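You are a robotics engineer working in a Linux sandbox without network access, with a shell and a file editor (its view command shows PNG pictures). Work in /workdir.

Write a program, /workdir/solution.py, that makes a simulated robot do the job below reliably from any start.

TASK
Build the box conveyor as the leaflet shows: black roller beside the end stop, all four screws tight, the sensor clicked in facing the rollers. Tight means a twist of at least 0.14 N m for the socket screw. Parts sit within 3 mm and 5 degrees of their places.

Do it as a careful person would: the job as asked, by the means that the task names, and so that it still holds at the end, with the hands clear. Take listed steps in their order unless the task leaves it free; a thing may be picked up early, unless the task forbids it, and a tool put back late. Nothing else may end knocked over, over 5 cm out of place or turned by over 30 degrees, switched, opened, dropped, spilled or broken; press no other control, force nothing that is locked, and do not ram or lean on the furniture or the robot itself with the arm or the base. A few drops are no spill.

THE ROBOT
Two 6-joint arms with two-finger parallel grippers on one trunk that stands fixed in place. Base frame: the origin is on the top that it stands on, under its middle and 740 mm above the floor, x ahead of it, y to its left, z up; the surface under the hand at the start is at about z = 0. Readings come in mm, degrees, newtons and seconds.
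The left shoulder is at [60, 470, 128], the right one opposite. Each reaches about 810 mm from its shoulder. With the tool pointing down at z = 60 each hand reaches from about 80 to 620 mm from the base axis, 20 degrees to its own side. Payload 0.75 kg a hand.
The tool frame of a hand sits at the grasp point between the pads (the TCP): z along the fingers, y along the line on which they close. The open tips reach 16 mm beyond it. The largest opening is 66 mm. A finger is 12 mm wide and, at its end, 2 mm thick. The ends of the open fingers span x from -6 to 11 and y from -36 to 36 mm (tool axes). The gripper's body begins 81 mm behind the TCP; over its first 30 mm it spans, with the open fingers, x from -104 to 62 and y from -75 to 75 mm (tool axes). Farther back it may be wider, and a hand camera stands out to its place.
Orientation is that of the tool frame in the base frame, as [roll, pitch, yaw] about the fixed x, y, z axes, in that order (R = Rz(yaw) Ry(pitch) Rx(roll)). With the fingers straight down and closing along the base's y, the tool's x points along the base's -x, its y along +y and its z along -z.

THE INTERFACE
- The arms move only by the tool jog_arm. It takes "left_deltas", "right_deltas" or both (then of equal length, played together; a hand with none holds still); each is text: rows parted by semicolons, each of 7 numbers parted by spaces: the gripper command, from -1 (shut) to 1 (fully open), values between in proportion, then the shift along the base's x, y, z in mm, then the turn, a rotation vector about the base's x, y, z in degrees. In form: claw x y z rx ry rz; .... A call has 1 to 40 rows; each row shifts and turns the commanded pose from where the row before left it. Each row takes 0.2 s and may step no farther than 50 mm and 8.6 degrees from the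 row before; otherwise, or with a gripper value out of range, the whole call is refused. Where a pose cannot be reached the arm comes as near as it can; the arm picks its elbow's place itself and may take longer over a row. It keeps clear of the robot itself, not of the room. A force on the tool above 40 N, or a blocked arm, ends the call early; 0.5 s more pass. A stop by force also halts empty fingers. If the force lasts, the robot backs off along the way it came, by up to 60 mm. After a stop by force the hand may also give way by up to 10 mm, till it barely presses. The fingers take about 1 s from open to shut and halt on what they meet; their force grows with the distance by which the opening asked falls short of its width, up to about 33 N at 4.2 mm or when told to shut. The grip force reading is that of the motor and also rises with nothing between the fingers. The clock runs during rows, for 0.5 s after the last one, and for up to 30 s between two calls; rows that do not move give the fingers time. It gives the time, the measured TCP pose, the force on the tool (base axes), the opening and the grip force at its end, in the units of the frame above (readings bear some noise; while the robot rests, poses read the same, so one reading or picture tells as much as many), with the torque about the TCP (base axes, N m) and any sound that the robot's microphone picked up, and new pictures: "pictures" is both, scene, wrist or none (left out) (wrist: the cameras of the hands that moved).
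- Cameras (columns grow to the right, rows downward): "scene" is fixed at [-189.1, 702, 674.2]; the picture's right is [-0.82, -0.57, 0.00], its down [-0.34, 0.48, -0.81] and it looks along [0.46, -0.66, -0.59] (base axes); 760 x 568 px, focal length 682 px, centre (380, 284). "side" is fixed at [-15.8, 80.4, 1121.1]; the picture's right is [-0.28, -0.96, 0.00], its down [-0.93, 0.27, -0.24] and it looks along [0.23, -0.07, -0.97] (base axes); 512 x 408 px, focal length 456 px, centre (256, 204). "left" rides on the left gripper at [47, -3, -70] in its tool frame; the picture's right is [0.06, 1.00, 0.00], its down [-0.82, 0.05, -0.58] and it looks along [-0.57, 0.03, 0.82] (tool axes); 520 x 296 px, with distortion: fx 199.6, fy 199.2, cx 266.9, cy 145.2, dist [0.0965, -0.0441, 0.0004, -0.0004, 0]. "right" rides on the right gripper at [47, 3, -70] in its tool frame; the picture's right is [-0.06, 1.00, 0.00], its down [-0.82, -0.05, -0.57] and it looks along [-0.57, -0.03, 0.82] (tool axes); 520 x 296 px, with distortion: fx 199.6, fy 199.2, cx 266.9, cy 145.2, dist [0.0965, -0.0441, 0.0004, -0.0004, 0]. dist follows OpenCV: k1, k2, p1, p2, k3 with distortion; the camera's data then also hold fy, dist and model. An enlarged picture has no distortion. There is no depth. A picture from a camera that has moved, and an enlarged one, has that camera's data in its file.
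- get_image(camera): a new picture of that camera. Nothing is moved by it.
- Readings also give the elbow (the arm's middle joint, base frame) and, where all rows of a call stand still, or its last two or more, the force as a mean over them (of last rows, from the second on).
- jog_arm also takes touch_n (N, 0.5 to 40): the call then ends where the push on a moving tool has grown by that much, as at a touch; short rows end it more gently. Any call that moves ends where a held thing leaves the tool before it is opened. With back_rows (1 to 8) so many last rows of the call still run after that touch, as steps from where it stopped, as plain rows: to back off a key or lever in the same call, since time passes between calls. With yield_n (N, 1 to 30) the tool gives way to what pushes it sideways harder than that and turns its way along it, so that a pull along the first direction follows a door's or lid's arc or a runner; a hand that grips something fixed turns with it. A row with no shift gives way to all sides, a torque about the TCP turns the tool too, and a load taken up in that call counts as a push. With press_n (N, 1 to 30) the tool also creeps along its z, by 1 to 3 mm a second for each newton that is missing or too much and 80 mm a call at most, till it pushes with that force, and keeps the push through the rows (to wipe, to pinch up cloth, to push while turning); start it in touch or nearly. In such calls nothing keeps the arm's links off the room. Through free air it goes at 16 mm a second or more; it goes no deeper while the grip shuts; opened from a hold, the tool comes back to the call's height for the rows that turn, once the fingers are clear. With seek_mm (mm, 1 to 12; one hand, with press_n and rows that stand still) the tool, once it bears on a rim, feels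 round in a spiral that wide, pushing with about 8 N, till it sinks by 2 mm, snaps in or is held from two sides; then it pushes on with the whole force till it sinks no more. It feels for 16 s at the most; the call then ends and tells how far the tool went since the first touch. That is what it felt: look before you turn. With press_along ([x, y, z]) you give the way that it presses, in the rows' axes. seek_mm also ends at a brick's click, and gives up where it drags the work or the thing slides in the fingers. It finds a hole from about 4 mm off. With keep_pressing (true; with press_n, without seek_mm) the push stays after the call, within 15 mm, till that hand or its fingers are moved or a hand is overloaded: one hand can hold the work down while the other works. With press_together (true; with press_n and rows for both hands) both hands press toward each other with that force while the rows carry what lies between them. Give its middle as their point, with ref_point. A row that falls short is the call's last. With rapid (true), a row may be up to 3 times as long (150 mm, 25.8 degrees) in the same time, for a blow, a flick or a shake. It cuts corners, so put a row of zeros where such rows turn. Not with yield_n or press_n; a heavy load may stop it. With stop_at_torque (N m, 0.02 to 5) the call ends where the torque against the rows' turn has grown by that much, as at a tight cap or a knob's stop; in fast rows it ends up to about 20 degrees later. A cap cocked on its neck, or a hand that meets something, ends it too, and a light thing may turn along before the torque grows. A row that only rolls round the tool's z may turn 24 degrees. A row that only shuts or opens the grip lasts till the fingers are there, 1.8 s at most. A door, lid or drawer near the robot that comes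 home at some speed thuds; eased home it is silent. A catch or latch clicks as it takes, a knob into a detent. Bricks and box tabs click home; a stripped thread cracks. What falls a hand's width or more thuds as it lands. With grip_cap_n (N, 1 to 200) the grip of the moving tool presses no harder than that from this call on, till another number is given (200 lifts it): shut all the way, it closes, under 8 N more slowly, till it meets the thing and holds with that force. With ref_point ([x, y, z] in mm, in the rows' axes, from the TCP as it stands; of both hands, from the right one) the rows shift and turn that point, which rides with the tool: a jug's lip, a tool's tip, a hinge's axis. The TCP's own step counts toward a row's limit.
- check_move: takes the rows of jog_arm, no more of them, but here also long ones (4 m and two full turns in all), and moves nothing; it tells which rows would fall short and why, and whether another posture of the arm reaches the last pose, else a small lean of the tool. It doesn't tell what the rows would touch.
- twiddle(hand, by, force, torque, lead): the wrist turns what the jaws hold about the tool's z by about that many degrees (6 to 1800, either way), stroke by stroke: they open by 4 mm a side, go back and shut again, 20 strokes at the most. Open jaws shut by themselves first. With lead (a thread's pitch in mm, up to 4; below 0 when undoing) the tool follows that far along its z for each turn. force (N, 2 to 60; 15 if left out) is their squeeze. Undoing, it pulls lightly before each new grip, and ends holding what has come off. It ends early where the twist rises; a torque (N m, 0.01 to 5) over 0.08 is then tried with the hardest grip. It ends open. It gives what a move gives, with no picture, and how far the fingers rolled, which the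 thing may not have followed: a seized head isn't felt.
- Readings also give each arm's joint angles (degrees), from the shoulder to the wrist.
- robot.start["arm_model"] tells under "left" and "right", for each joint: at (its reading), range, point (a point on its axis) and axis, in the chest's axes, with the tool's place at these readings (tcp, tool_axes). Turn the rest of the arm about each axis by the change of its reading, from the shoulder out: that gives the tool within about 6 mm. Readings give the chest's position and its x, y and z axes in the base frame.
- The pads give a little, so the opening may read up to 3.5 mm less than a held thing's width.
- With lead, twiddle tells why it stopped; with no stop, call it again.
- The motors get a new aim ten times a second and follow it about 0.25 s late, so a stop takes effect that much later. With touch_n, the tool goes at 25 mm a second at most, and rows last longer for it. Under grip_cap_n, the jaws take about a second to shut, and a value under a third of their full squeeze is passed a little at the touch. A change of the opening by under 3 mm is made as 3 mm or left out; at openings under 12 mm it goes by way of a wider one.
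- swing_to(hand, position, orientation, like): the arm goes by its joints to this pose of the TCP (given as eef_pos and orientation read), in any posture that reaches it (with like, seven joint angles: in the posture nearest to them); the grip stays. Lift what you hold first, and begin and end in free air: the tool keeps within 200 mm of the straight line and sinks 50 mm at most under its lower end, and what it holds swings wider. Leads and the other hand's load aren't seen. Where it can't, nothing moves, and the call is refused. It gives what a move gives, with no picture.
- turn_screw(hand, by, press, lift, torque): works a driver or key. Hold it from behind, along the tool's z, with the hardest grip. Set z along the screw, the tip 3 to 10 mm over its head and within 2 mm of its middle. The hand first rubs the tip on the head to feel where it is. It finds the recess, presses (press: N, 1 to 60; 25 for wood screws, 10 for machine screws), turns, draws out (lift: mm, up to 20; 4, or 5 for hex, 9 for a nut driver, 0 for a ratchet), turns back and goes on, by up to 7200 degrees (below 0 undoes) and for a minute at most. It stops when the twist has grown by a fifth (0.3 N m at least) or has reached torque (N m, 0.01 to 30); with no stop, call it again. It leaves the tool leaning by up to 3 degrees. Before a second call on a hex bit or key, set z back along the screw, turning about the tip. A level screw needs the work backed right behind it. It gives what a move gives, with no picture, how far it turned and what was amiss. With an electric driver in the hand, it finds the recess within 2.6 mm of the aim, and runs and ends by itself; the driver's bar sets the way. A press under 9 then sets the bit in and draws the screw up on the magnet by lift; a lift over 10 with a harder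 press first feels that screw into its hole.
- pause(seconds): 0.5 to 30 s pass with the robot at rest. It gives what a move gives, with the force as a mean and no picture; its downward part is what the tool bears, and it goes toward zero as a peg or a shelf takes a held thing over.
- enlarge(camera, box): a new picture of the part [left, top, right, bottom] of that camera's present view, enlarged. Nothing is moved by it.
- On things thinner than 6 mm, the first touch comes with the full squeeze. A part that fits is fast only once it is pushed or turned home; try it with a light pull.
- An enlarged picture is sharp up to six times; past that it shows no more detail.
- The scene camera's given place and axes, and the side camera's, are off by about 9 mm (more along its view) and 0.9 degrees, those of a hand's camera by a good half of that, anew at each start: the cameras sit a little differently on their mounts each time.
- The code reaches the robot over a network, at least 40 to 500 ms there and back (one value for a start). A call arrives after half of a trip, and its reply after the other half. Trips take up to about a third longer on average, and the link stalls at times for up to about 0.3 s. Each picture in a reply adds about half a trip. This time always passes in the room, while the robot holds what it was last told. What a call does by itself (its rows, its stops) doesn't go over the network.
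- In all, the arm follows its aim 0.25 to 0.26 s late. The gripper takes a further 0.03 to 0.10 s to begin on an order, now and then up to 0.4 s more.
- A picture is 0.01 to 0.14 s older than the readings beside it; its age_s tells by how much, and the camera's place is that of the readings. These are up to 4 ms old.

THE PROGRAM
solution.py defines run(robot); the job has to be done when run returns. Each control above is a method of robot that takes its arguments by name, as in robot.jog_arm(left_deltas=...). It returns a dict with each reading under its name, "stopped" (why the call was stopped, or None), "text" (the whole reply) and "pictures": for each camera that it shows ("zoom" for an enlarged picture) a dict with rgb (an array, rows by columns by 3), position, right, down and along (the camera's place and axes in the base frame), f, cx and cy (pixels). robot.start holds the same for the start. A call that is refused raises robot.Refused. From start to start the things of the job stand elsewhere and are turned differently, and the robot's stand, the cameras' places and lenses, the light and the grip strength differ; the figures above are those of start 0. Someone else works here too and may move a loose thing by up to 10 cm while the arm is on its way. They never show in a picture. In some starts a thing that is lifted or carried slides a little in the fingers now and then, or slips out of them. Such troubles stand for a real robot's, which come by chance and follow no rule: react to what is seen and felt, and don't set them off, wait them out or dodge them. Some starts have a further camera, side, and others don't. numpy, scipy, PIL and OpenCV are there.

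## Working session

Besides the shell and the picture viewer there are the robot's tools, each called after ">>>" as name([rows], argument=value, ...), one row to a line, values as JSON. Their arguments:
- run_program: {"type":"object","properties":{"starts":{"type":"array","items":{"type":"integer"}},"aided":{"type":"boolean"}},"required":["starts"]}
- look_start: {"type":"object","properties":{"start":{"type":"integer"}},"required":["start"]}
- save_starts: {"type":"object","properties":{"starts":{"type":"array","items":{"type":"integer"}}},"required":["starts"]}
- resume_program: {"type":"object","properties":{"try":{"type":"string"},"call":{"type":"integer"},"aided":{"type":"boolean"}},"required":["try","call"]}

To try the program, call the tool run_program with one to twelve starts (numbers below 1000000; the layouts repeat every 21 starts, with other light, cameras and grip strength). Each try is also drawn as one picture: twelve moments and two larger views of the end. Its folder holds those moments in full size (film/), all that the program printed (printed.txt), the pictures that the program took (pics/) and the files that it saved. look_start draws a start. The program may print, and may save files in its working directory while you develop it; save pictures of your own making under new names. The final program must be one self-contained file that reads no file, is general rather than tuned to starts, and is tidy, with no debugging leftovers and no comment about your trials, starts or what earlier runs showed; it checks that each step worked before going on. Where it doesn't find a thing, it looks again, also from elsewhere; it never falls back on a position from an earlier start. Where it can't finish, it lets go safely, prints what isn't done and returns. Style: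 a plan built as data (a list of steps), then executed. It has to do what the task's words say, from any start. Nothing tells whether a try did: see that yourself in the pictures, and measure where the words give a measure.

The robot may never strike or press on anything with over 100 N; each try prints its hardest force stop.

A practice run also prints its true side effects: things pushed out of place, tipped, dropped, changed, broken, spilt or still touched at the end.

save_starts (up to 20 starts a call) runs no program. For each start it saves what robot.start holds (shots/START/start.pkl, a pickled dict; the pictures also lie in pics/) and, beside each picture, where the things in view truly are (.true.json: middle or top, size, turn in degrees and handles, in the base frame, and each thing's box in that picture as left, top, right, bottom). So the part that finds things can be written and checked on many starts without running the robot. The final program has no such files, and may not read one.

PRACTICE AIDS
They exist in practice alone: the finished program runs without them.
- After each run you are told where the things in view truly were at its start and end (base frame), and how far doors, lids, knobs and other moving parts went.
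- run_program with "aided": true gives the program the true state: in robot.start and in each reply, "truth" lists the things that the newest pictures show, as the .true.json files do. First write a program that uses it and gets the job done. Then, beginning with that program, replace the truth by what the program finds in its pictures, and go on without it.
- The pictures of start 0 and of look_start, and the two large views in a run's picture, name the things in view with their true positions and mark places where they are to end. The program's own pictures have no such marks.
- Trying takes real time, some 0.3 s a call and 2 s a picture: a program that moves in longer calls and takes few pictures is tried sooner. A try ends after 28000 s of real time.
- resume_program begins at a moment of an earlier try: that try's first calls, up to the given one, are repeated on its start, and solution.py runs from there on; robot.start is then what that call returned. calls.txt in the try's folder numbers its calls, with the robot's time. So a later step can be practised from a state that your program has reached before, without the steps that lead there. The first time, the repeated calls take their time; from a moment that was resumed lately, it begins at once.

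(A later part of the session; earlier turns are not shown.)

```bash
cd /workdir && cat src/f_parts.py src/g_eye.py src/h_arm.py
```

```text
# ---------------------------------------------------------------- the kit
# The frame's x runs towards the end stop, its y towards the sensor socket; its origin lies between the four screws.

WALL_TOP, END_WALL_TOP, SOCKET_TOP, FLOOR = 50.0, 39.8, 55.8, 5.8
SLOTS = np.arange(-150.0, 151.0, 50.0)
RAIL_LINE, SCREW_AT, PIN_AT = 68.9, 125.0, 75.0
SOCKET, END_WALL = (25.0, 98.0), 190.1
ALONG_X = turn(y=90)


def frame_wall(shape, side):
    """One of the two long walls: notches for the axles, pins and screw holes for a rail."""
    inner, back, outer = side * np.array([53.9, 61.85, 82.05])
    first, last, top, low, bevel = -177.8, 199.9, WALL_TOP, WALL_TOP - 14, WALL_TOP - 2
    shape.box((first, last), (inner, outer), (0, low), weight=0).box((first, last), (back, outer), (0, top), weight=0)
    shape.edge((first, outer, top), (last, outer, top), Z, side * Y)
    shape.edge((first, outer, 0), (last, outer, 0), -Z, side * Y, weight=0.2)
    shape.edge((first, inner, FLOOR), (180.2, inner, FLOOR), Z, -side * Y, weight=0.2)
    shape.edge((first, inner, FLOOR), (first, inner, top), -X, -side * Y, weight=0.5)
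    for x, normal in ((first, -X), (last, X)):
        shape.edge((x, outer, top), (x, inner, top), Z, normal)
        shape.edge((x, outer, 0), (x, outer, top), normal, side * Y, weight=0.5)
    for a, b in zip(np.r_[first, SLOTS + 6.2], np.r_[SLOTS - 6.2, last]):
        shape.box((a, b), (inner, back), (0, top), weight=0)
        shape.box((max(a - 1.8, first), min(b + 1.8, last)), (inner, back), (0, bevel), weight=0)
        shape.edge((a, inner, top), (b, inner, top), Z, -side * Y)
    for x in SLOTS:
        for k in (1, -1):
            slope = unit((-k, 0, 1))
            shape.edge((x + k * 6.2, inner, top), (x + k * 6.2, back, top), Z, slope)
            shape.edge((x + k * 4.4, inner, bevel), (x + k * 4.4, back, bevel), slope, -k * X)
            shape.edge((x + k * 4.4, inner, bevel), (x + k * 4.4, inner, low), -side * Y, -k * X)
        shape.edge((x - 4.4, inner, low), (x + 4.4, inner, low), Z, -side * Y)
        shape.edge((x - 6.2, back, top), (x + 6.2, back, top), Z, -side * Y)
    for k in (1, -1):
        shape.ring((k * SCREW_AT, side * RAIL_LINE, top), 4.2).ring((k * SCREW_AT, side * 30, 7.5), 4, weight=0.5)
        shape.cylinder(2.85, top, top + 8.3, 12, T=shift(k * PIN_AT, side * RAIL_LINE), creases=False)


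def frame_shape():
    shape = Shape()
    for side in (1, -1):
        frame_wall(shape, side)
        shape.cylinder(3.75, END_WALL_TOP, END_WALL_TOP + 17, 12, T=shift(END_WALL, side * 30), creases=False)
        x = END_WALL + side * 9.85
        shape.edge((x, -53.9, END_WALL_TOP), (x, 53.9, END_WALL_TOP), Z, side * X)
    shape.box((180.25, 199.9), (-53.9, 53.9), (0, END_WALL_TOP), weight=0).box((-177.8, 199.9), (-54, 54), (0, FLOOR), weight=0)
    shape.edge((-177.8, -53.9, FLOOR), (-177.8, 53.9, FLOOR), Z, -X, weight=0.5)
    shape.box((-18, 18), (-15.9, 15.9), (WALL_TOP - 14, SOCKET_TOP), T=shift(*SOCKET))
    mouth = np.c_[np.add(rectangle((-12.4, 12.4), (-10.9, 10.9)), SOCKET), np.full(4, SOCKET_TOP)]
    for a, b in zip(mouth, np.roll(mouth, -1, 0)):
        shape.edge(a, b, Z, Z)
    return shape


def frame_kind():
    bulk = Shape().box((-178, 200), (54, 82), (0, WALL_TOP)).box((-178, 200), (-54, -82), (0, WALL_TOP))
    bulk.box((180, 200), (-54, 54), (0, END_WALL_TOP)).box((-178, 200), (-54, 54), (0, FLOOR))
    bulk.box((-18, 18), (-16, 16), (WALL_TOP - 14, SOCKET_TOP), T=shift(*SOCKET))
    for k, side in product((1, -1), (1, -1)):
        bulk.box((-3, 3), (-3, 3), (0, WALL_TOP + 8.5), T=shift(k * PIN_AT, side * RAIL_LINE))
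    bulk.box((-4, 4), (-34, 34), (0, END_WALL_TOP + 17), T=shift(END_WALL))
    return Kind("frame", frame_shape(), "plain", [], (40, 40, 0.2, 0.05, 0.05, 10), bulk=bulk)


def finger_shape(gap):
    shape = Shape()
    for side in (1, -1):
        base, root, tip = (side * (gap / 2 + np.array(ys)) for ys in ((3.5, 25), (3.4, 18.6), (0.35, 2.0)))
        shape.prism(rectangle((-16, 18.1), root), -31, 16, upper=rectangle((-2.6, 7.5), tip), creases=False)
        shape.prism(rectangle((-27, 29), base), -48, -31, upper=rectangle((-18, 20), root), weight=0)
        shape.box((-27, 29), base, (-80, -48), weight=0)
    return shape


def roller_shape(radius):
    shape = Shape().cylinder(radius, -51.8, 51.8, T=ALONG_X)
    return shape.cylinder(3.8, 51.8, 61, 12, T=ALONG_X).cylinder(3.8, -61, -51.8, 12, T=ALONG_X)


def bar_shape(length, width, height, holes):
    shape = Shape().box((-length / 2, length / 2), (-width / 2, width / 2), (-height / 2, height / 2), 2.5)
    for (x, radius), k, face in product(holes, (1, -1), (Z, -Z)):
        shape.ring(k * x * X + face * height / 2, radius, face)
    return shape


def rest_shape(length):
    shape, ends = Shape(), (-length / 2, length / 2)
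    return shape.box(ends, (-68, 68), (0, 6)).box(ends, (54, 64.4), (6, 27), weight=0.5).box(ends, (-54, -64.4), (6, 27), weight=0.5)


class Kind:
    """A kind of thing: its shape, its colour, the poses in which it may lie and how far these may be off."""

    def __init__(self, name, shape, layer, rests, sway, count=1, bulk=None, symmetry=180):
        self.name, self.shape, self.layer, self.rests, self.count = name, shape, layer, rests, count
        self.bulk, self.cover, self.symmetry = bulk or shape, spread(*sway), symmetry
        corners = np.vstack([c for _, c in self.bulk.solids])
        low, high = corners.min(0), corners.max(0)
        self.length, along = (high - low).max(), np.eye(3)[(high - low).argmax()]
        self.radius = np.sort(high - low)[1] / 2
        self.spine = (low + high) / 2 + np.outer(np.linspace(-1, 1, 3 + int(self.length / 20)), along) * (self.length / 2 - 0.6 * self.radius)
        self.holds, self.turns, self.skews = [], [np.eye(4)], []

    def lowest(self, T):
        return min(corners[:, 2].min() for _, corners in self.shape.placed(T))

    def flat(self, T):
        """The nearest pose in which it lies flat on the table."""
        options = []
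        for rest, turned in product(self.rests, self.turns):
            axis = np.cross((T @ turned)[:3, :3] @ rest[2, :3], Z)
            if (T @ turned)[2, :3] @ rest[2, :3] > 0:
                options.append((np.linalg.norm(axis), pose(T[:3, 3], rot(axis / RAD) @ T[:3, :3])))
        level = min(options, key=lambda option: option[0], default=(0, T))[1]
        return raised(level, -self.lowest(level))

    def lookalikes(self, T):
        """The poses that have about the same footprint as this one."""
        angles = {"screw holder": (0, 180), "roller rest": (0, 90), "sensor": (0, 90, 180, 270), "screw": (0, 180)}.get(self.name, (0,))
        slips = (0, 10, -10) if self.length > 100 and self.layer != "grey" else (0,)
        return [pose(T[:3, 3], rot(angle * Z) @ T[:3, :3]) @ shift(slip) for angle in angles for slip in slips]


FLAT = (6, 6, 1.5, 0.4, 0.4, 3)
LEAFLET = Kind("leaflet", Shape().box((-206, 206), (0, 2), (0, 300), T=turn(x=-28)), "plain", [], (25, 15, 2, 0.5, 0.5, 4),
               bulk=Shape().prism([(0, 0), (170, 0), (170, 270), (143, 270)], -208, 208, T=pose(axes=np.c_[Y, Z, X])))
HOLDER = Kind("screw holder", Shape().box((-98, 98), (-34, 34), (0, 6)).box((-98, 53), (-18, 18), (6, 16), weight=0.5)
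              .box((53, 98), (-18, 18), (6, 42), weight=0.5).cylinder(3, 42, 60, 8, T=shift(77.5), weight=0)
              .cylinder(14.3, 60, 126, 12, T=shift(77.5), creases=False, weight=0.5), "wood", [np.eye(4)], FLAT, symmetry=360)
LONG_REST, SHORT_REST = (Kind("roller rest", rest_shape(length), "wood", [np.eye(4)], FLAT) for length in (188, 140))
RAIL_REST = Kind("rail rest", Shape().box((-92, 92), (-8.5, 8.5), (0, 4)).box((92, 108), (-46, 46), (0, 12))
                 .box((-108, -92), (-46, 46), (0, 12)), "wood", [np.eye(4)], FLAT)
STEEL_ROLLER = Kind("steel roller", roller_shape(13.5), "grey", [shift(z=19)], (6, 6, 6, 0.01, 4, 5), 6)
BLACK_ROLLER = Kind("black roller", roller_shape(13.8), "black", [shift(z=19)], (6, 6, 6, 0.01, 4, 5))
RAIL = Kind("rail", bar_shape(340, 26, 14, ((PIN_AT, 3.2), (SCREW_AT, 4.5))), "blue", [shift(z=14)], (8, 6, 6, 6, 2, 3), 2)
END_STOP = Kind("end stop", bar_shape(100, 20, 32, ((30, 4.2),)), "yellow", [shift(z=16)], (6, 6, 3, 3, 3, 6))
SENSOR = Kind("sensor", Shape().box((-12, 12), (-8, 10), (-20, 20)), "orange", [shift(z=12) @ turn(x=82), shift(z=20)],
              (5, 3, 3, 4, 8, 4), symmetry=360)
SCREW = Kind("screw", Shape().cylinder(6.5, 6, 14, 16, creases=False).cylinder(3.85, -13.2, 6, 12, creases=False), "speck",
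             [shift(z=5.5) @ turn(x=81), shift(z=18)], (4, 3, 3, 8, 12, 0.01), 4, symmetry=360)
LARGE = (RAIL, STEEL_ROLLER, BLACK_ROLLER, END_STOP, SENSOR, HOLDER, RAIL_REST, LONG_REST, SHORT_REST)
PARTS = (STEEL_ROLLER, BLACK_ROLLER, RAIL, SCREW, END_STOP, SENSOR)


def fitting(kind, above, entry, play, *ends):
    """How a part goes in: the heights over its seat where it is clear of the frame and where it enters,
    how far it may seem off when it is home, and the regions to look at."""
    kind.above, kind.entry, kind.play = above, entry, play
    kind.ends = [np.array(list(product(*ranges)), float) for ranges in ends]


for roller in (STEEL_ROLLER, BLACK_ROLLER):
    fitting(roller, 23.5, 13.8, 3.0, ((42, 70), (-16, 16), (8, 30)), ((-42, -70), (-16, 16), (8, 30)))
fitting(RAIL, 8.5, 8.3, 3.0, ((60, 135), (-16, 16), (-7, 20)), ((-60, -135), (-16, 16), (-7, 20)))
fitting(SCREW, 14, 14, 3.5, ((-12, 12), (-12, 12), (0, 40)))
fitting(END_STOP, 17, 17, 3.0, ((20, 55), (-14, 14), (-16, 30)), ((-20, -55), (-14, 14), (-16, 30)))
fitting(SENSOR, 16, 16, 4.0, ((-18, 18), (-16, 16), (-5, 36)))
# ---------------------------------------------------------------- a hand's camera


class Eye:
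    """Turns a hand camera's pictures into views whose poses are corrected for the errors of arm and mount."""

    def __init__(self, calibration, mount):
        self.calibration = calibration
        self.nominal = self.mount = mount
        self.gains = np.ones(3)

    def tune(self, pictures, gap):
        """Finds the colour cast, and the camera's true place from where the open fingers appear."""
        self.gains = white_balance(pictures)
        views = [View(p, self.nominal, self.gains) for p in pictures]
        A = adjoint(self.nominal)
        cover = A @ spread(4, 4, 4, 0.35, 0.35, 0.35) @ A.T
        wide = [v for v in views if v.f < 300]
        for view in wide:
            view.blind[200:] = True
        starts = [self.nominal @ shift(x, y) @ inv(self.nominal) for x, y in ((0, 0), (6, 0), (-6, 0), (0, 6), (0, -6))]
        fits = [Fit(finger_shape(gap), wide, T, 2 * cover, layer="dark", widths=(12, 6, 3, 1.5)) for T in starts]
        fit = Fit(finger_shape(gap), views, np.eye(4), cover, layer="dark", widths=(3, 2, 1.2), start=max(fits, key=lambda f: f.support).T)
        self.mount = inv(fit.T) @ self.nominal
        return fit.share

    def view(self, picture, gap):
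        view = View(picture, self.mount, self.gains)
        view.blind = view.silhouette(finger_shape(gap).placed(np.eye(4)), 1.5 + view.f / 150)
        view.eye, view.reading = self, camera_pose(picture) @ inv(self.nominal)
        return self.correct(view)

    def correct(self, view):
        view.tool = self.calibration.true(view.reading)
        view.T = view.tool @ self.mount
        return view


class Chart:
    """A colour layer of several views, laid out on a level plane; what the solids hide counts as not seen."""

    def __init__(self, views, layer, z, cell, solids=(), box=(20, 680, -720, 720)):
        xs, ys = np.arange(box[0], box[1], cell), np.arange(box[2], box[3], cell)
        self.cell = cell
        self.points = np.stack(np.meshgrid(xs, ys, [z], indexing="ij"), -1)[:, :, 0].astype(float)
        above = [(None, np.maximum(corners, (-np.inf, -np.inf, z))) for _, corners in solids if corners[:, 2].max() > z]
        total, weights = np.zeros(self.points.shape[:2]), np.zeros(self.points.shape[:2])
        for view in views:
            pixels, rays = view.project(self.points), self.points - view.T[:3, 3]
            weight = view.shows(pixels, 1, view.silhouette(above, 2)) * (rays @ view.T[:3, 2] > 20) * (9e4 / (rays ** 2).sum(-1)) ** 2
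            total += weight * view.sample(layer, pixels)
            weights += weight
        self.seen = weights > 0.03
        self.values = total / np.maximum(weights, 1e-9) * self.seen

    def largest_patch(self):
        count, labels, stats, _ = cv2.connectedComponentsWithStats(cv2.erode((self.values > 0.5).astype(np.uint8), disc(1)))
        if count < 2:
            raise Trouble("the table or the leaflet is not in sight")
        return self.points[labels == 1 + stats[1:, cv2.CC_STAT_AREA].argmax()]

    def cells(self, points):
        return np.round((np.asarray(points)[..., 1::-1] - self.points[0, 0, 1::-1]) / self.cell).astype(np.int32)

    def confine(self, outline, solids):
        """Clears the colour outside an outline and under the solids."""
        mask = cv2.fillConvexPoly(np.zeros(self.seen.shape, np.uint8), self.cells(outline), 1)
        for _, corners in solids:
            cv2.fillConvexPoly(mask, cv2.convexHull(self.cells(corners)), 0)
        mask = cv2.erode(mask, disc(8 / self.cell)) > 0
        self.values, self.seen = self.values * mask, self.seen | ~mask
        return self

    def footprint(self, solids, reach):
        size = 2 * reach + 1
        mask = np.zeros((5 * size,) * 2, np.float32)
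        for _, corners in solids:
            cv2.fillConvexPoly(mask, cv2.convexHull(np.round(5 * (corners[:, 1::-1] * 0.95 / self.cell + reach) + 2).astype(np.int32)), 1)
        return cv2.resize(mask, (size, size), interpolation=cv2.INTER_AREA)

    def matches(self, kind, rest, least, most):
        """Poses at which the footprint of a kind is most filled with the colour, and most free of it around."""
        border, reach = disc(max(8, kind.length / 20) / self.cell), int((0.7 * kind.length + 12) / self.cell)
        signed = ((2 * self.values - 1) * self.seen).astype(np.float32)
        best, yaws = np.full(signed.shape, -1.0), np.zeros(signed.shape)
        for yaw in np.arange(0, kind.symmetry, np.clip(900 / kind.length, 3, 15)):
            inside = self.footprint(kind.bulk.placed(turn(z=yaw) @ rest), reach)
            around = cv2.dilate(inside, border) - cv2.dilate(inside, disc(1))
            score = cv2.filter2D(signed, -1, 0.6 * inside / inside.sum() - 0.4 * around / around.sum(), borderType=cv2.BORDER_CONSTANT)
            yaws[score > best] = yaw
            best = np.maximum(best, score)
        found = []
        while len(found) < most and best.max() > least:
            at = np.unravel_index(best.argmax(), best.shape)
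            found.append((best[at], shift(*self.points[at][:2]) @ turn(z=yaws[at]) @ rest))
            for point in apply(found[-1][1], kind.spine):
                best[np.linalg.norm(self.points[..., :2] - point[:2], axis=-1) < max(1.3 * kind.radius, 16)] = -1
        return found
# ---------------------------------------------------------------- moving an arm

DEAD_BAND = np.array([0.15, 1.0, 0.35, 0.13, 0.2, 0.18])
NO_MOVE = np.array([0.03, 0.04, 0.06, 0.1, 0.1, 0.12])
WIDEST = 66.0


class Trouble(Exception):
    """A move or a check went wrong; the step is to be tried anew."""


class Arm:
    """One arm. Goals are true poses of the tool; each command leads its joint by the dead band of its friction."""

    def __init__(self, robot, side, belief):
        self.robot, self.side, self.sign = robot, side, 1 if side == "left" else -1
        self.links = Links(robot.start["arm_model"][side], np.array(robot.start["chest position"]))
        self.calibration = Calibration(self.links, belief)
        self.take(robot.start)
        self.eye = Eye(self.calibration, inv(self.reading) @ camera_pose(robot.start["pictures"][side]))
        self.lead, self.opening = np.zeros(6), WIDEST
        self.part = self.hold = self.spot = None
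        self.misses = 0

    def take(self, reply):
        axes = Rotation.from_euler("xyz", reply[self.side + "_orientation"], degrees=True).as_matrix()
        self.reading = pose(reply[self.side + "_eef_pos"], axes)
        self.q, self.gap = self.links.joints(self.reading), reply[self.side + "_finger_gap"]
        return reply

    @property
    def tool(self):
        return self.calibration.true(self.reading)

    def joints_for(self, goal):
        return self.links.joints(self.calibration.reading_for(goal))

    def picture(self, box=(0, 0, 520, 296)):
        return self.robot.enlarge(camera=self.side, box=[int(v) for v in box])["pictures"]["zoom"]

    def jog(self, steps, **options):
        claw = 2 * self.opening / WIDEST - 1
        rows = ";".join(" ".join(f"{v:.4f}" for v in (claw, *step)) for step in steps)
        return self.take(self.robot.jog_arm(**{self.side + "_deltas": rows}, pictures="none", **options))

    def command(self, path, pace, **options):
        """Plays commanded joint angles, cut into rows of at most pace mm."""
        rows = [self.q + self.lead]
        for q in path:
            way = gap_to(*self.links.tools(np.array([rows[-1], q])))
            turning = max(np.linalg.norm(way[3:]), np.abs(q - rows[-1]).max())
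            rows += list(np.linspace(rows[-1], q, 1 + int(np.ceil(max(np.linalg.norm(way[:3]) / pace, turning / 6.5, 1))))[1:])
        poses = self.links.tools(np.array(rows))
        steps = [gap_to(a, b) for a, b in zip(poses, poses[1:])]
        for first in range(0, len(steps), 40):
            reply = self.jog(steps[first:first + 40], **options)
            if reply["stopped"]:
                self.lead = np.zeros(6)
                raise Trouble(f"the {self.side} arm was stopped: {reply['stopped']}")
        self.lead = rows[-1] - self.q
        return reply

    def follow(self, joints, pace=28.0, free=True, **options):
        """Moves the joints through waypoints. Unless the tool is free, what it falls short by stays as a push."""
        before, lead, path = self.q, self.lead, []
        for q in joints:
            moving = np.abs(q - before) > NO_MOVE
            q, new = np.where(moving, q, before), np.where(moving, np.sign(q - before) * DEAD_BAND, lead.clip(-DEAD_BAND, DEAD_BAND))
            if np.abs(new - lead).max() > 0.5:
                path.append(before + lead + 0.8 * (new - lead))
            path.append(q + new)
            before, lead = q, new
        reply = self.command(path, pace, **options)
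        if free:
            self.lead = lead
        return reply

    def slide(self, goal, pace=14.0, **options):
        """Moves the tool in a straight line."""
        start = self.tool
        way = gap_to(start, goal)
        count = int(np.linalg.norm(way[:3]) / pace) + 1
        return self.follow([self.joints_for(moved(start, way * k / count)) for k in range(1, count + 1)], **options)

    def settle(self, goal, tolerance=0.6, tries=5):
        """Corrects the tool's pose till it is near enough, and tells how far off it stays."""
        for left in range(tries, -1, -1):
            miss = gap_to(self.tool, goal)
            off = max(np.linalg.norm(miss[:3]), np.linalg.norm(miss[3:]))
            if off < tolerance or not left:
                return off
            self.slide(goal)

    def open(self, opening):
        self.opening = float(np.clip(opening, 0, WIDEST))
        self.jog(np.zeros((1, 6)))

    def load(self):
        """The pose of the part in the hand."""
        return self.tool @ inv(self.hold.T)
```

```bash
cd /workdir && cat src/i_world.py src/j_plan.py
```

```text
# ---------------------------------------------------------------- the things on the table


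def sighted(view, points, blockers):
    """Which of the points a view shows."""
    ahead = (points - view.T[:3, 3]) @ view.T[:3, 2] > 20
    return ahead & view.shows(view.project(points), 1) & ~hidden(view.T[:3, 3], points, blockers)


def refine(kind, views, guess, cover, blockers, start=None):
    """Fits a kind of thing, first roughly by its colour and then by all its edges."""
    distance = np.linalg.norm(guess[:3, 3] - views[0].T[:3, 3])
    blur = (np.sqrt(np.trace(cover[:3, :3])) + np.sqrt(np.trace(cover[3:, 3:])) * RAD * kind.length / 3) * views[0].f / distance
    blur = min(blur, kind.radius * views[0].f / distance)
    if start is None and blur > 2:
        start = Fit(kind.shape, views, guess, cover, blockers, kind.layer, [w for w in (20, 12, 7, 4, 2.5) if w < 1.5 * blur]).T
    fit = Fit(kind.shape, views, guess, cover, blockers, "plain", (2.5, 1.5, 1.0), start)
    fit.fill = 1.0
    if kind.layer not in ("plain", "wood"):
        points = apply(fit.T, kind.spine)
        values = np.hstack([v.sample(kind.layer, v.project(points)[None])[0][sighted(v, points, blockers)] for v in views])
        fit.fill = values.mean() if len(values) else 0.0
    fit.good = fit.share > 0.6 and fit.support > 12 and fit.fill > 0.4
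    fit.score = fit.support - 0.55 * fit.count
    return fit


class Thing:
    size = 6

    def __init__(self, kind, T):
        self.kind, self.T, self.misses = kind, T, 0

    def adjust(self, step):
        self.T = self.T @ twist(step)

    def solids(self):
        return self.kind.bulk.placed(self.T)


class World:
    """Where the frame and the things are; every sighting also improves the calibration of the arm."""

    def __init__(self, belief, arms):
        self.belief, self.things, self.seated, self.refuted = belief, [], [], []
        self.frame = self.top = self.bare = None
        posts = Shape().cylinder(56, 0, 45, 12).cylinder(42, 0, 110, 12).cylinder(24, 0, 1000, 12)
        for arm in arms:
            base = shift(*arm.links.shoulder[:2])
            posts.cylinder(112, 0, 16, 12, T=base).cylinder(80, 0, 62, 12, T=base).cylinder(58, 0, 170, 12, T=base)
        self.room = posts.solids

    def solids(self, but=()):
        return self.room + [s for thing in self.things if thing not in but for s in thing.solids()]

    def add(self, kind, T):
        self.things.append(Thing(kind, T))
        self.put(self.things[-1], T)
        return self.things[-1]

    def put(self, thing, T):
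        """Starts anew on a thing's pose. A part that nothing else can be bearing lies flat on the table."""
        kind, cover = thing.kind, thing.kind.cover
        if kind in PARTS:
            flat, axes = kind.flat(T), adjoint(pose(axes=T[:3, :3].T))
            points = apply(flat, kind.spine)
            under = np.vstack([points * (1, 1, 0) + z * Z for z in (2, 5)])
            if np.abs(points - apply(T, kind.spine)).max() < 5.5 and clearances(under[None], 0.0, self.solids([thing])).min() > 2:
                T, cover = flat, axes @ spread(5, 5, 0.5, 0.7, 0.7, 6) @ axes.T
        thing.T = raised(T, max(-kind.lowest(T), 0)) if kind in PARTS else T
        self.belief.add(thing, cover)

    def remove(self, thing):
        self.belief.drop(thing)
        self.things.remove(thing)

    def observe(self, views, thing, start=None, blockers=()):
        """Fits a thing in views that were taken at one pose; a good fit is taken in."""
        view, calibration = views[0], views[0].eye.calibration
        calibration.travel(view.reading)
        for each in views:
            each.eye.correct(each)
        H = np.zeros((6, len(self.belief.cover)))
        H[:, self.belief.slots(thing)] = np.eye(6)
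        H[:, self.belief.slots(calibration)] = -adjoint(inv(thing.T) @ view.tool) @ calibration.model(view.reading)[1]
        cover = 2 * H @ self.belief.cover @ H.T
        fit = refine(thing.kind, views, thing.T, cover, self.solids([thing]) + list(blockers), start)
        if fit.good:
            self.belief.learn(H, fit.information, (fit.information + np.linalg.inv(cover)) @ untwist(inv(thing.T) @ fit.T))
            for each in views:
                each.eye.correct(each)
        return fit

    def find_frame(self, views):
        """Finds the frame in the first views of a hand that is not yet calibrated."""
        outline = Kind("outline", Shape().box((-178, 200), (-82, 82), (0, 1)), "grey", [], np.ones(6))
        T = Chart(views, "grey", WALL_TOP, 4, box=(60, 560, -450, 450)).matches(outline, np.eye(4), -1, 1)[0][1]
        sway, chance = np.array([18, 10, 10, 2.5, 2.5, 2]), np.random.default_rng(0)
        starts = [T @ turn(z=180 * k) @ twist(chance.normal(size=6) * sway * (k > 1)) for k in range(24)]
        frame = frame_kind()
        fits = [Fit(frame.shape, views, start, spread(*1.5 * sway), widths=(12, 7, 4, 2.5)) for start in starts]
        T = max(fits, key=lambda f: f.support - 0.6 * f.count).T
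        fit = Fit(frame.shape, views[:1], T, spread(9, 9, 9, 2, 2, 2), widths=(7, 4, 2.5, 1.5))
        if fit.share < 0.65 or fit.support < 80:
            return False
        self.frame = self.frame or self.add(frame, shift(*T[:2, 3]) @ turn(z=heading(T[:3, 0])))
        return self.observe(views[:1], self.frame, fit.T).good

    def find_room(self, views):
        """Finds the table top, the wall along its right edge, and the leaflet: the largest pale patch behind the frame."""
        self.bare = Chart(views, "table", 0, 4)
        top = self.bare.largest_patch()
        self.top = cv2.convexHull(top[top[:, 0] < 610, :2].astype(np.float32))[:, 0]
        edge = max(top[np.abs(top[:, 0] - x) < 60, 1].min() for x in (320, 440))
        self.room += Shape().box((-400, 900), (edge - 100, edge), (0, 1000)).solids
        x = self.frame.T[0, 3]
        patch = Chart(views, "grey", 0, 4, self.solids(), (x + 100, x + 360, -350, 350)).largest_patch()
        foot = patch[patch[:, 0] < patch[:, 0].min() + 60]
        T = shift(foot[:, 0].min() + 5, (foot[:, 1].min() + foot[:, 1].max()) / 2) @ turn(z=-90)
        self.room += LEAFLET.bulk.placed(Fit(LEAFLET.shape, views, T, LEAFLET.cover, self.solids(), widths=(12, 7, 4, 2)).T)

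    def of(self, kind):
        return [thing for thing in self.things if thing.kind is kind]

    def missing(self, kind):
        return kind.count - len(self.of(kind)) - sum(seated is kind for seated, _ in self.seated)

    def leads(self, views, kind):
        """Where the colours suggest a thing of this kind."""
        for rest in kind.rests:
            level = 0.7 * kind.bulk.placed(rest)[0][1][:, 2].max() + 1
            if kind in (LONG_REST, SHORT_REST):
                chart = Chart(views, kind.layer, level + 6, 4, self.room + self.frame.solids())
                chart.values = closed(chart.values, 5)
                chart.confine(self.top, [s for thing in self.things if thing.kind.layer == "wood" for s in thing.solids()])
            else:
                chart = Chart(views, kind.layer, level, 2 if kind.length < 60 else 4, self.solids())
            yield from chart.confine(self.top, self.room).matches(kind, rest, 0.2, self.missing(kind) + (12 if kind is SCREW else 3))

    def search(self, views, kind, least=0.66):
        """Adds the things of a kind that the views show and that are not known yet."""
        fits, solids = [], self.solids()
        for match, T in self.leads(views, kind) if self.missing(kind) else ():
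            near = sorted(views, key=lambda v: np.linalg.norm(v.T[:3, 3] - T[:3, 3]))
            near = [v for v in near if sighted(v, apply(raised(T, 30 * (kind.layer == "wood")), kind.spine), solids).mean() > 0.2][:5]
            for guess in kind.lookalikes(T) if near else ():
                fit = refine(kind, near, guess, kind.cover, solids)
                refuted = sum(np.linalg.norm(place - fit.T[:3, 3]) < 12 for place in self.refuted)
                if fit.good and kind.lowest(fit.T) > -8 and fit.share > min(least + 0.06 * refuted, 0.8):
                    fits.append(((fit.share - 0.55) ** 2 * fit.fill * (match + 0.3), fit.T))
        for _, T in sorted(fits, key=lambda f: -f[0]):
            others = [s for thing in self.things if kind.layer != "wood" or thing.kind.layer == "wood" for s in thing.solids()]
            taken = (clearances(apply(T, kind.spine)[:, None], 0.0, others).min(1, initial=20) < -1).mean() > 0.6
            if self.missing(kind) and not taken:
                self.add(kind, T)

    def tie(self, view):
        """Observes every large thing that a view shows well."""
        for thing in self.things:
            points = apply(raised(thing.T, 10), thing.kind.spine)
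            if np.linalg.norm(thing.T[:3, 3] - view.T[:3, 3]) < 400 and thing.kind is not SCREW:
                if sighted(view, points, [] if thing is self.frame else self.solids([thing])).mean() > 0.3:
                    self.observe([view], thing)

    def confirm(self, views, thing, blockers=()):
        """Fits a loose thing anew, allowing for a small move and for a mistaken turn; tells whether it is still there."""
        kind, level = thing.kind, adjoint(pose(axes=thing.T[:3, :3].T))
        self.belief.fade(thing, np.ones(6), level @ spread(2, 2, 0.2, 0.2, 0.2, 2) @ level.T)
        fits = [refine(kind, views, T, kind.cover, self.solids([thing]) + list(blockers)) for T in kind.lookalikes(thing.T)]
        best = max(fits, key=lambda f: f.score + 0.03 * f.count * (f is fits[0]))
        if best.good and (best is not fits[0] or np.linalg.norm(best.T[:3, 3] - thing.T[:3, 3]) > 8):
            self.put(thing, best.T)
        return best.good and self.observe(views, thing, best.T, blockers).good

    def build_in(self, thing, seat):
        """From now on a part counts as a piece of the frame."""
        self.remove(thing)
        self.seated.append((thing.kind, seat))
        self.frame.kind.bulk.join(thing.kind.bulk, seat)
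        if thing.kind.length > 60:
            self.frame.kind.shape.join(thing.kind.shape, seat)
# ---------------------------------------------------------------- grasps and routes

BACK_OFF = 45.0
TABLE = Shape().box((-500, 1000), (-1000, 1000), (-50, -1.5)).solids


def down(yaw, pitch=0.0):
    """The tool pointing down; a positive pitch lifts the side of its camera."""
    return turn(z=yaw) @ turn(y=180 + pitch)


class Hold:
    """A way to hold a part: the tool's pose in the part's axes, the width gripped, and the opening on the way there."""

    def __init__(self, T, width, opening, cost):
        self.T, self.width, self.opening, self.cost = T, width, opening, cost


def allow(kind, T, depth, width, cost=0.0):
    """Adds holds that bring a point of the pads, so far from the fingers' ends, to the origin of T."""
    for spare, tight in ((15, 0.0), (8, 2.0)):
        kind.holds.append(Hold(T @ shift(-2.0, 0, depth - 16), width, width + spare, cost + tight))


def list_holds():
    pitches = (-36, -24, -12, 0, 12, 24, 36)
    for kind in (STEEL_ROLLER, BLACK_ROLLER):
        kind.turns = [turn(x=roll) @ turn(z=yaw) for roll in range(0, 360, 10) for yaw in (0, 180)]
        for x, pitch in product((0, -14, 14, -28, 28), pitches):
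            allow(kind, shift(x) @ down(0, pitch), 7, 2 * kind.radius, (x / 12) ** 2 + (pitch < 20) * 1.5)
    for kind in (RAIL, END_STOP):
        kind.turns = [np.eye(4), turn(z=180)]
        kind.skews = [turn(x=roll) @ T for roll in (-17, -10, 10, 17) for T in kind.turns]
    for x, z, pitch in product((0, -8, 8, -18, 18, -30, 30), (-2, 0, 2), pitches):
        allow(RAIL, shift(x, 0, z + 5.5 * abs(np.sin(pitch * RAD))) @ down(0, pitch), 0, 26, (x / 5) ** 2 + z + 2)
    for x, z, pitch in product((0, -12, 12, -28, 28), (6, 10), pitches):
        allow(END_STOP, shift(x, 0, z) @ down(0, pitch), 6, 20, (x / 8) ** 2 + z / 4)
    for z, yaw, pitch in product((0, 6, 12), (90, -90), range(-120, 121, 10)):
        allow(SENSOR, shift(0, 1, z) @ down(yaw, pitch), 6, 24)
    SCREW.turns = [turn(z=yaw) for yaw in range(0, 360, 10)]
    for depth, pitch in product((3, 5), (-110, -95, -81, -65, -48, -40, -32, -20, 0, 20, 32, 40, 48, 65, 81, 95, 110)):
        allow(SCREW, shift(z=10) @ down(0, pitch), depth, 13, (5 - depth) / 2 + (pitch > 0) * 2)
    for lean, yaw, depth in product((81, 90), (0, 180), (2.5, 4)):
        allow(SCREW, turn(x=-lean) @ down(yaw), depth, 27.5, 3)


def strain(arm, tools):
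    """How near the joints come to their limits at these poses; infinite beyond them."""
    q = arm.links.joints(tools) - arm.calibration.offsets()
    margin = np.minimum(q - JOINT_RANGES[:, 0], JOINT_RANGES[:, 1] - q)
    return np.where(margin.min(-1) < 0, np.inf, 3 * (np.clip(1 - margin / 18, 0, 1) ** 2).sum(-1))


def room_for(arm, tools, opening, solids, extra=np.zeros((0, 4)), far=20.0):
    """How far the hand (with extra balls) and the forearm stay from the solids at each of these poses."""
    balls = np.vstack([hand_balls(opening), extra])
    centres = balls[:, :3] @ np.swapaxes(tools[:, :3, :3], 1, 2) + tools[:, None, :3, 3]
    elbows, wrists = arm.links.elbows(arm.links.joints(tools)), tools[:, :3, 3] - arm.links.hand * tools[:, :3, 2]
    forearm = np.stack([elbows + share * (wrists - elbows) for share in (0, 0.3, 0.6, 0.8)], 1)
    radii, fingers = balls[:, 3] + 3 * (balls[:, 3] > 0), balls[:, 3] == 0
    groups = ((centres[:, fingers], 0.0), (centres[:, ~fingers], radii[~fingers]), (forearm, 40.0))
    return np.min([clearances(points, radius, solids, far).min(1) for points, radius in groups], 0)


def leaning(tools):
    """A cost for how far the tool leans, and for how far its fingers stand at different heights."""
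    tilt, slant = np.degrees(np.arccos(np.clip(-tools[..., 2, 2], -1, 1))), np.degrees(np.arcsin(np.abs(tools[..., 2, 1]).clip(0, 1)))
    return np.where((tilt < 53) & (slant < 32), (tilt / 30) ** 2 + (slant / 12) ** 2, np.inf)


def rate(arm, kind, holds, T, solids, given=0.0, most=900, picking=False):
    """For each hold of a part at T: the cost (added to the given one) of its best turn, and that turn."""
    turns = np.array(kind.turns + kind.skews * picking)
    tools = (T @ turns)[None] @ np.array([hold.T for hold in holds])[:, None]
    cost = leaning(tools) + np.reshape(given, (-1, 1))
    cost[:, len(kind.turns):] += 6
    chosen = np.nonzero(np.isfinite(cost))
    ways = np.array([tools[chosen], tools[chosen] @ shift(z=-BACK_OFF / 2), tools[chosen] @ shift(z=-BACK_OFF),
                     raised(tools[chosen], BACK_OFF / 2), raised(tools[chosen], BACK_OFF)])
    estimate = cost[chosen] + strain(arm, ways[::2]).max(0)
    best = np.argsort(estimate)[:min(most, np.isfinite(estimate).sum())]
    openings, final = np.array([holds[h].opening for h in chosen[0][best]]), np.full(cost.shape, np.inf)
    for opening in set(openings):
        each = best[openings == opening]
        poses = ways[:, each].reshape(-1, 4, 4)
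        room = room_for(arm, poses, opening, solids, far=8.0).reshape(5, -1).min(0)
        room = np.minimum(room, 2 * room_for(arm, ways[0, each], opening, TABLE))
        final[chosen[0][each], chosen[1][each]] = np.where(room > 0.8, estimate[each] + 14 / np.clip(room, 0.8, 8) - 1.75, np.inf)
    return final.min(1), turns[final.argmin(1)]


class Move:
    """A pick: which arm takes which thing how, and where it lays it down if it cannot bring it to its goal."""

    def __init__(self, cost=np.inf, arm=None, thing=None, hold=None, turn=None, spot=None):
        self.cost, self.arm, self.thing, self.hold, self.turn, self.spot = cost, arm, thing, hold, turn, spot

    def tool(self):
        return self.thing.T @ self.turn @ self.hold.T


class Planner:
    def __init__(self, world, arms):
        self.world, self.arms, self.chance = world, arms, np.random.default_rng(1)

    def burden(self, thing):
        """A cost for taking a thing that other parts lean on, or that the fingers have missed before."""
        lifted = np.array([apply(raised(thing.T, dz), thing.kind.spine) for dz in (12, 24)])
        others = [s for other in self.world.things if other is not thing and other.kind in PARTS for s in other.solids()]
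        return 25.0 * (clearances(lifted, 0.4 * thing.kind.radius, others).min(initial=1) < 0) + 3 * thing.misses

    def finals(self, kind, goal, solids):
        """For each arm, the cost of each hold at the goal; one that would merely set the part upright counts as a long detour."""
        base = np.array([hold.cost for hold in kind.holds])
        detour = base + 50 + 3 * leaning(goal @ np.array([hold.T for hold in kind.holds]))
        return {arm: np.minimum(rate(arm, kind, kind.holds, goal, solids, base)[0], detour) for arm in self.arms}

    def first_move(self, things, goal, aside=False):
        """The best way to bring one of these things to the goal, or to a spot from which it can get there."""
        kind, best, sources = things[0].kind, Move(), []
        base, finals = np.array([hold.cost for hold in kind.holds]), self.finals(kind, goal, self.world.solids(things))
        for thing, arm in product(things, self.arms):
            costs, turns = rate(arm, kind, kind.holds, thing.T, self.world.solids([thing]), base + self.burden(thing), picking=True)
            sources.append((costs, arm, thing, turns))
            total = costs + np.where(finals[arm] - base < 50, finals[arm] - base, np.inf)
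            if total.min() < best.cost and not aside:
                best = Move(total.min(), arm, thing, kind.holds[total.argmin()], turns[total.argmin()])
        costs, arm, thing, turns = min(sources, key=lambda source: source[0].min())
        if best.cost > costs.min() + 18 and np.isfinite(costs.min()):
            cost, h, spot = self.relay(arm, kind, kind.holds, costs, finals, self.world.solids([thing]))
            if cost + 12 < best.cost:
                best = Move(cost, arm, thing, kind.holds[h], turns[h], spot)
        if best.arm is None:
            raise Trouble(f"no hand can get hold of the {kind.name}")
        return best

    def free_spots(self, kind, solids):
        rests, bare = kind.rests[:1] if kind is SCREW else kind.rests, self.world.bare
        green = cv2.erode((closed(bare.values.astype(np.float32), 2) > 0.6).astype(np.uint8), disc((kind.radius + 8) / bare.cell))
        spots = np.array([shift(x, y) @ turn(z=yaw) @ rests[k % len(rests)] for k, (x, y, yaw) in
                          enumerate(self.chance.uniform((90, -430, 0), (480, 430, 360), (4000, 3)))])
        spines = kind.spine @ np.swapaxes(spots[:, :3, :3], 1, 2) + spots[:, None, :3, 3]
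        column, row = np.moveaxis(np.clip(bare.cells(spines), 0, np.array(green.shape[::-1]) - 1), -1, 0)
        room = clearances(spines, kind.radius, solids, 40.0).min(1)
        keep = (room > 14) & green[row, column].all(1)
        return zip(spots[keep], room[keep])

    def relay(self, arm, kind, holds, costs, finals, solids):
        """The best free spot at which this arm can lay a part down so that an arm can take it on to its goal."""
        best, tried = (np.inf, 0, None), 0
        for spot, room in self.free_spots(kind, solids):
            first = rate(arm, kind, holds, spot, solids, costs, 10)[0] + (40 - room) / 8
            if first.min() < best[0]:
                second = min(rate(other, kind, kind.holds, spot, solids, finals[other], 10)[0].min() for other in self.arms)
                best, tried = min(best, (first.min() + min(second, 100), first.argmin(), spot), key=lambda b: b[0]), tried + 1
            if tried > (400 if best[0] > 50 else 150):
                break
        return best

    def route(self, arm, goal):
        """Joint angles of the lowest path to the goal that keeps the arm and its load clear."""
        start, solids, options = arm.tool, self.world.solids() + TABLE, []
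        load = np.c_[apply(inv(arm.hold.T), arm.part.spine), np.full(len(arm.part.spine), arm.part.radius)] if arm.part else np.zeros((0, 4))
        for height, share in product((0, 120, 165, 215, 270), (0, 0.5, 1)):
            ups = [arm.links.drawn_in(raised(T, max(height - T[2, 3], 0)), 0) if height > T[2, 3] else T for T in (start, goal)]
            poses = [start, ups[0]] + [arm.links.drawn_in(T, share) for T in ups if share] + [ups[1], goal]
            q = arm.links.joints(np.array(poses))
            tools = arm.links.tools(np.vstack([np.linspace(a, b, 2 + int(np.abs(b - a).max() / 2.5)) for a, b in zip(q, q[1:])]))
            room = room_for(arm, tools, arm.gap, solids, load, 30.0)
            need = np.minimum(*(room[k] + 0.3 * np.linalg.norm(tools[:, :3, 3] - tools[k, :3, 3], axis=1) for k in (0, -1))).clip(None, 22)
            beyond = np.maximum(JOINT_RANGES[:, 0] - q[1:-1], q[1:-1] - JOINT_RANGES[:, 1]).max()
            options.append(((room - need).min() - max(beyond - 5, 0), poses))
            if options[-1][0] > -1:
                break
        return [arm.joints_for(T) for T in max(options, key=lambda option: option[0])[1][1:]]


list_holds()
```

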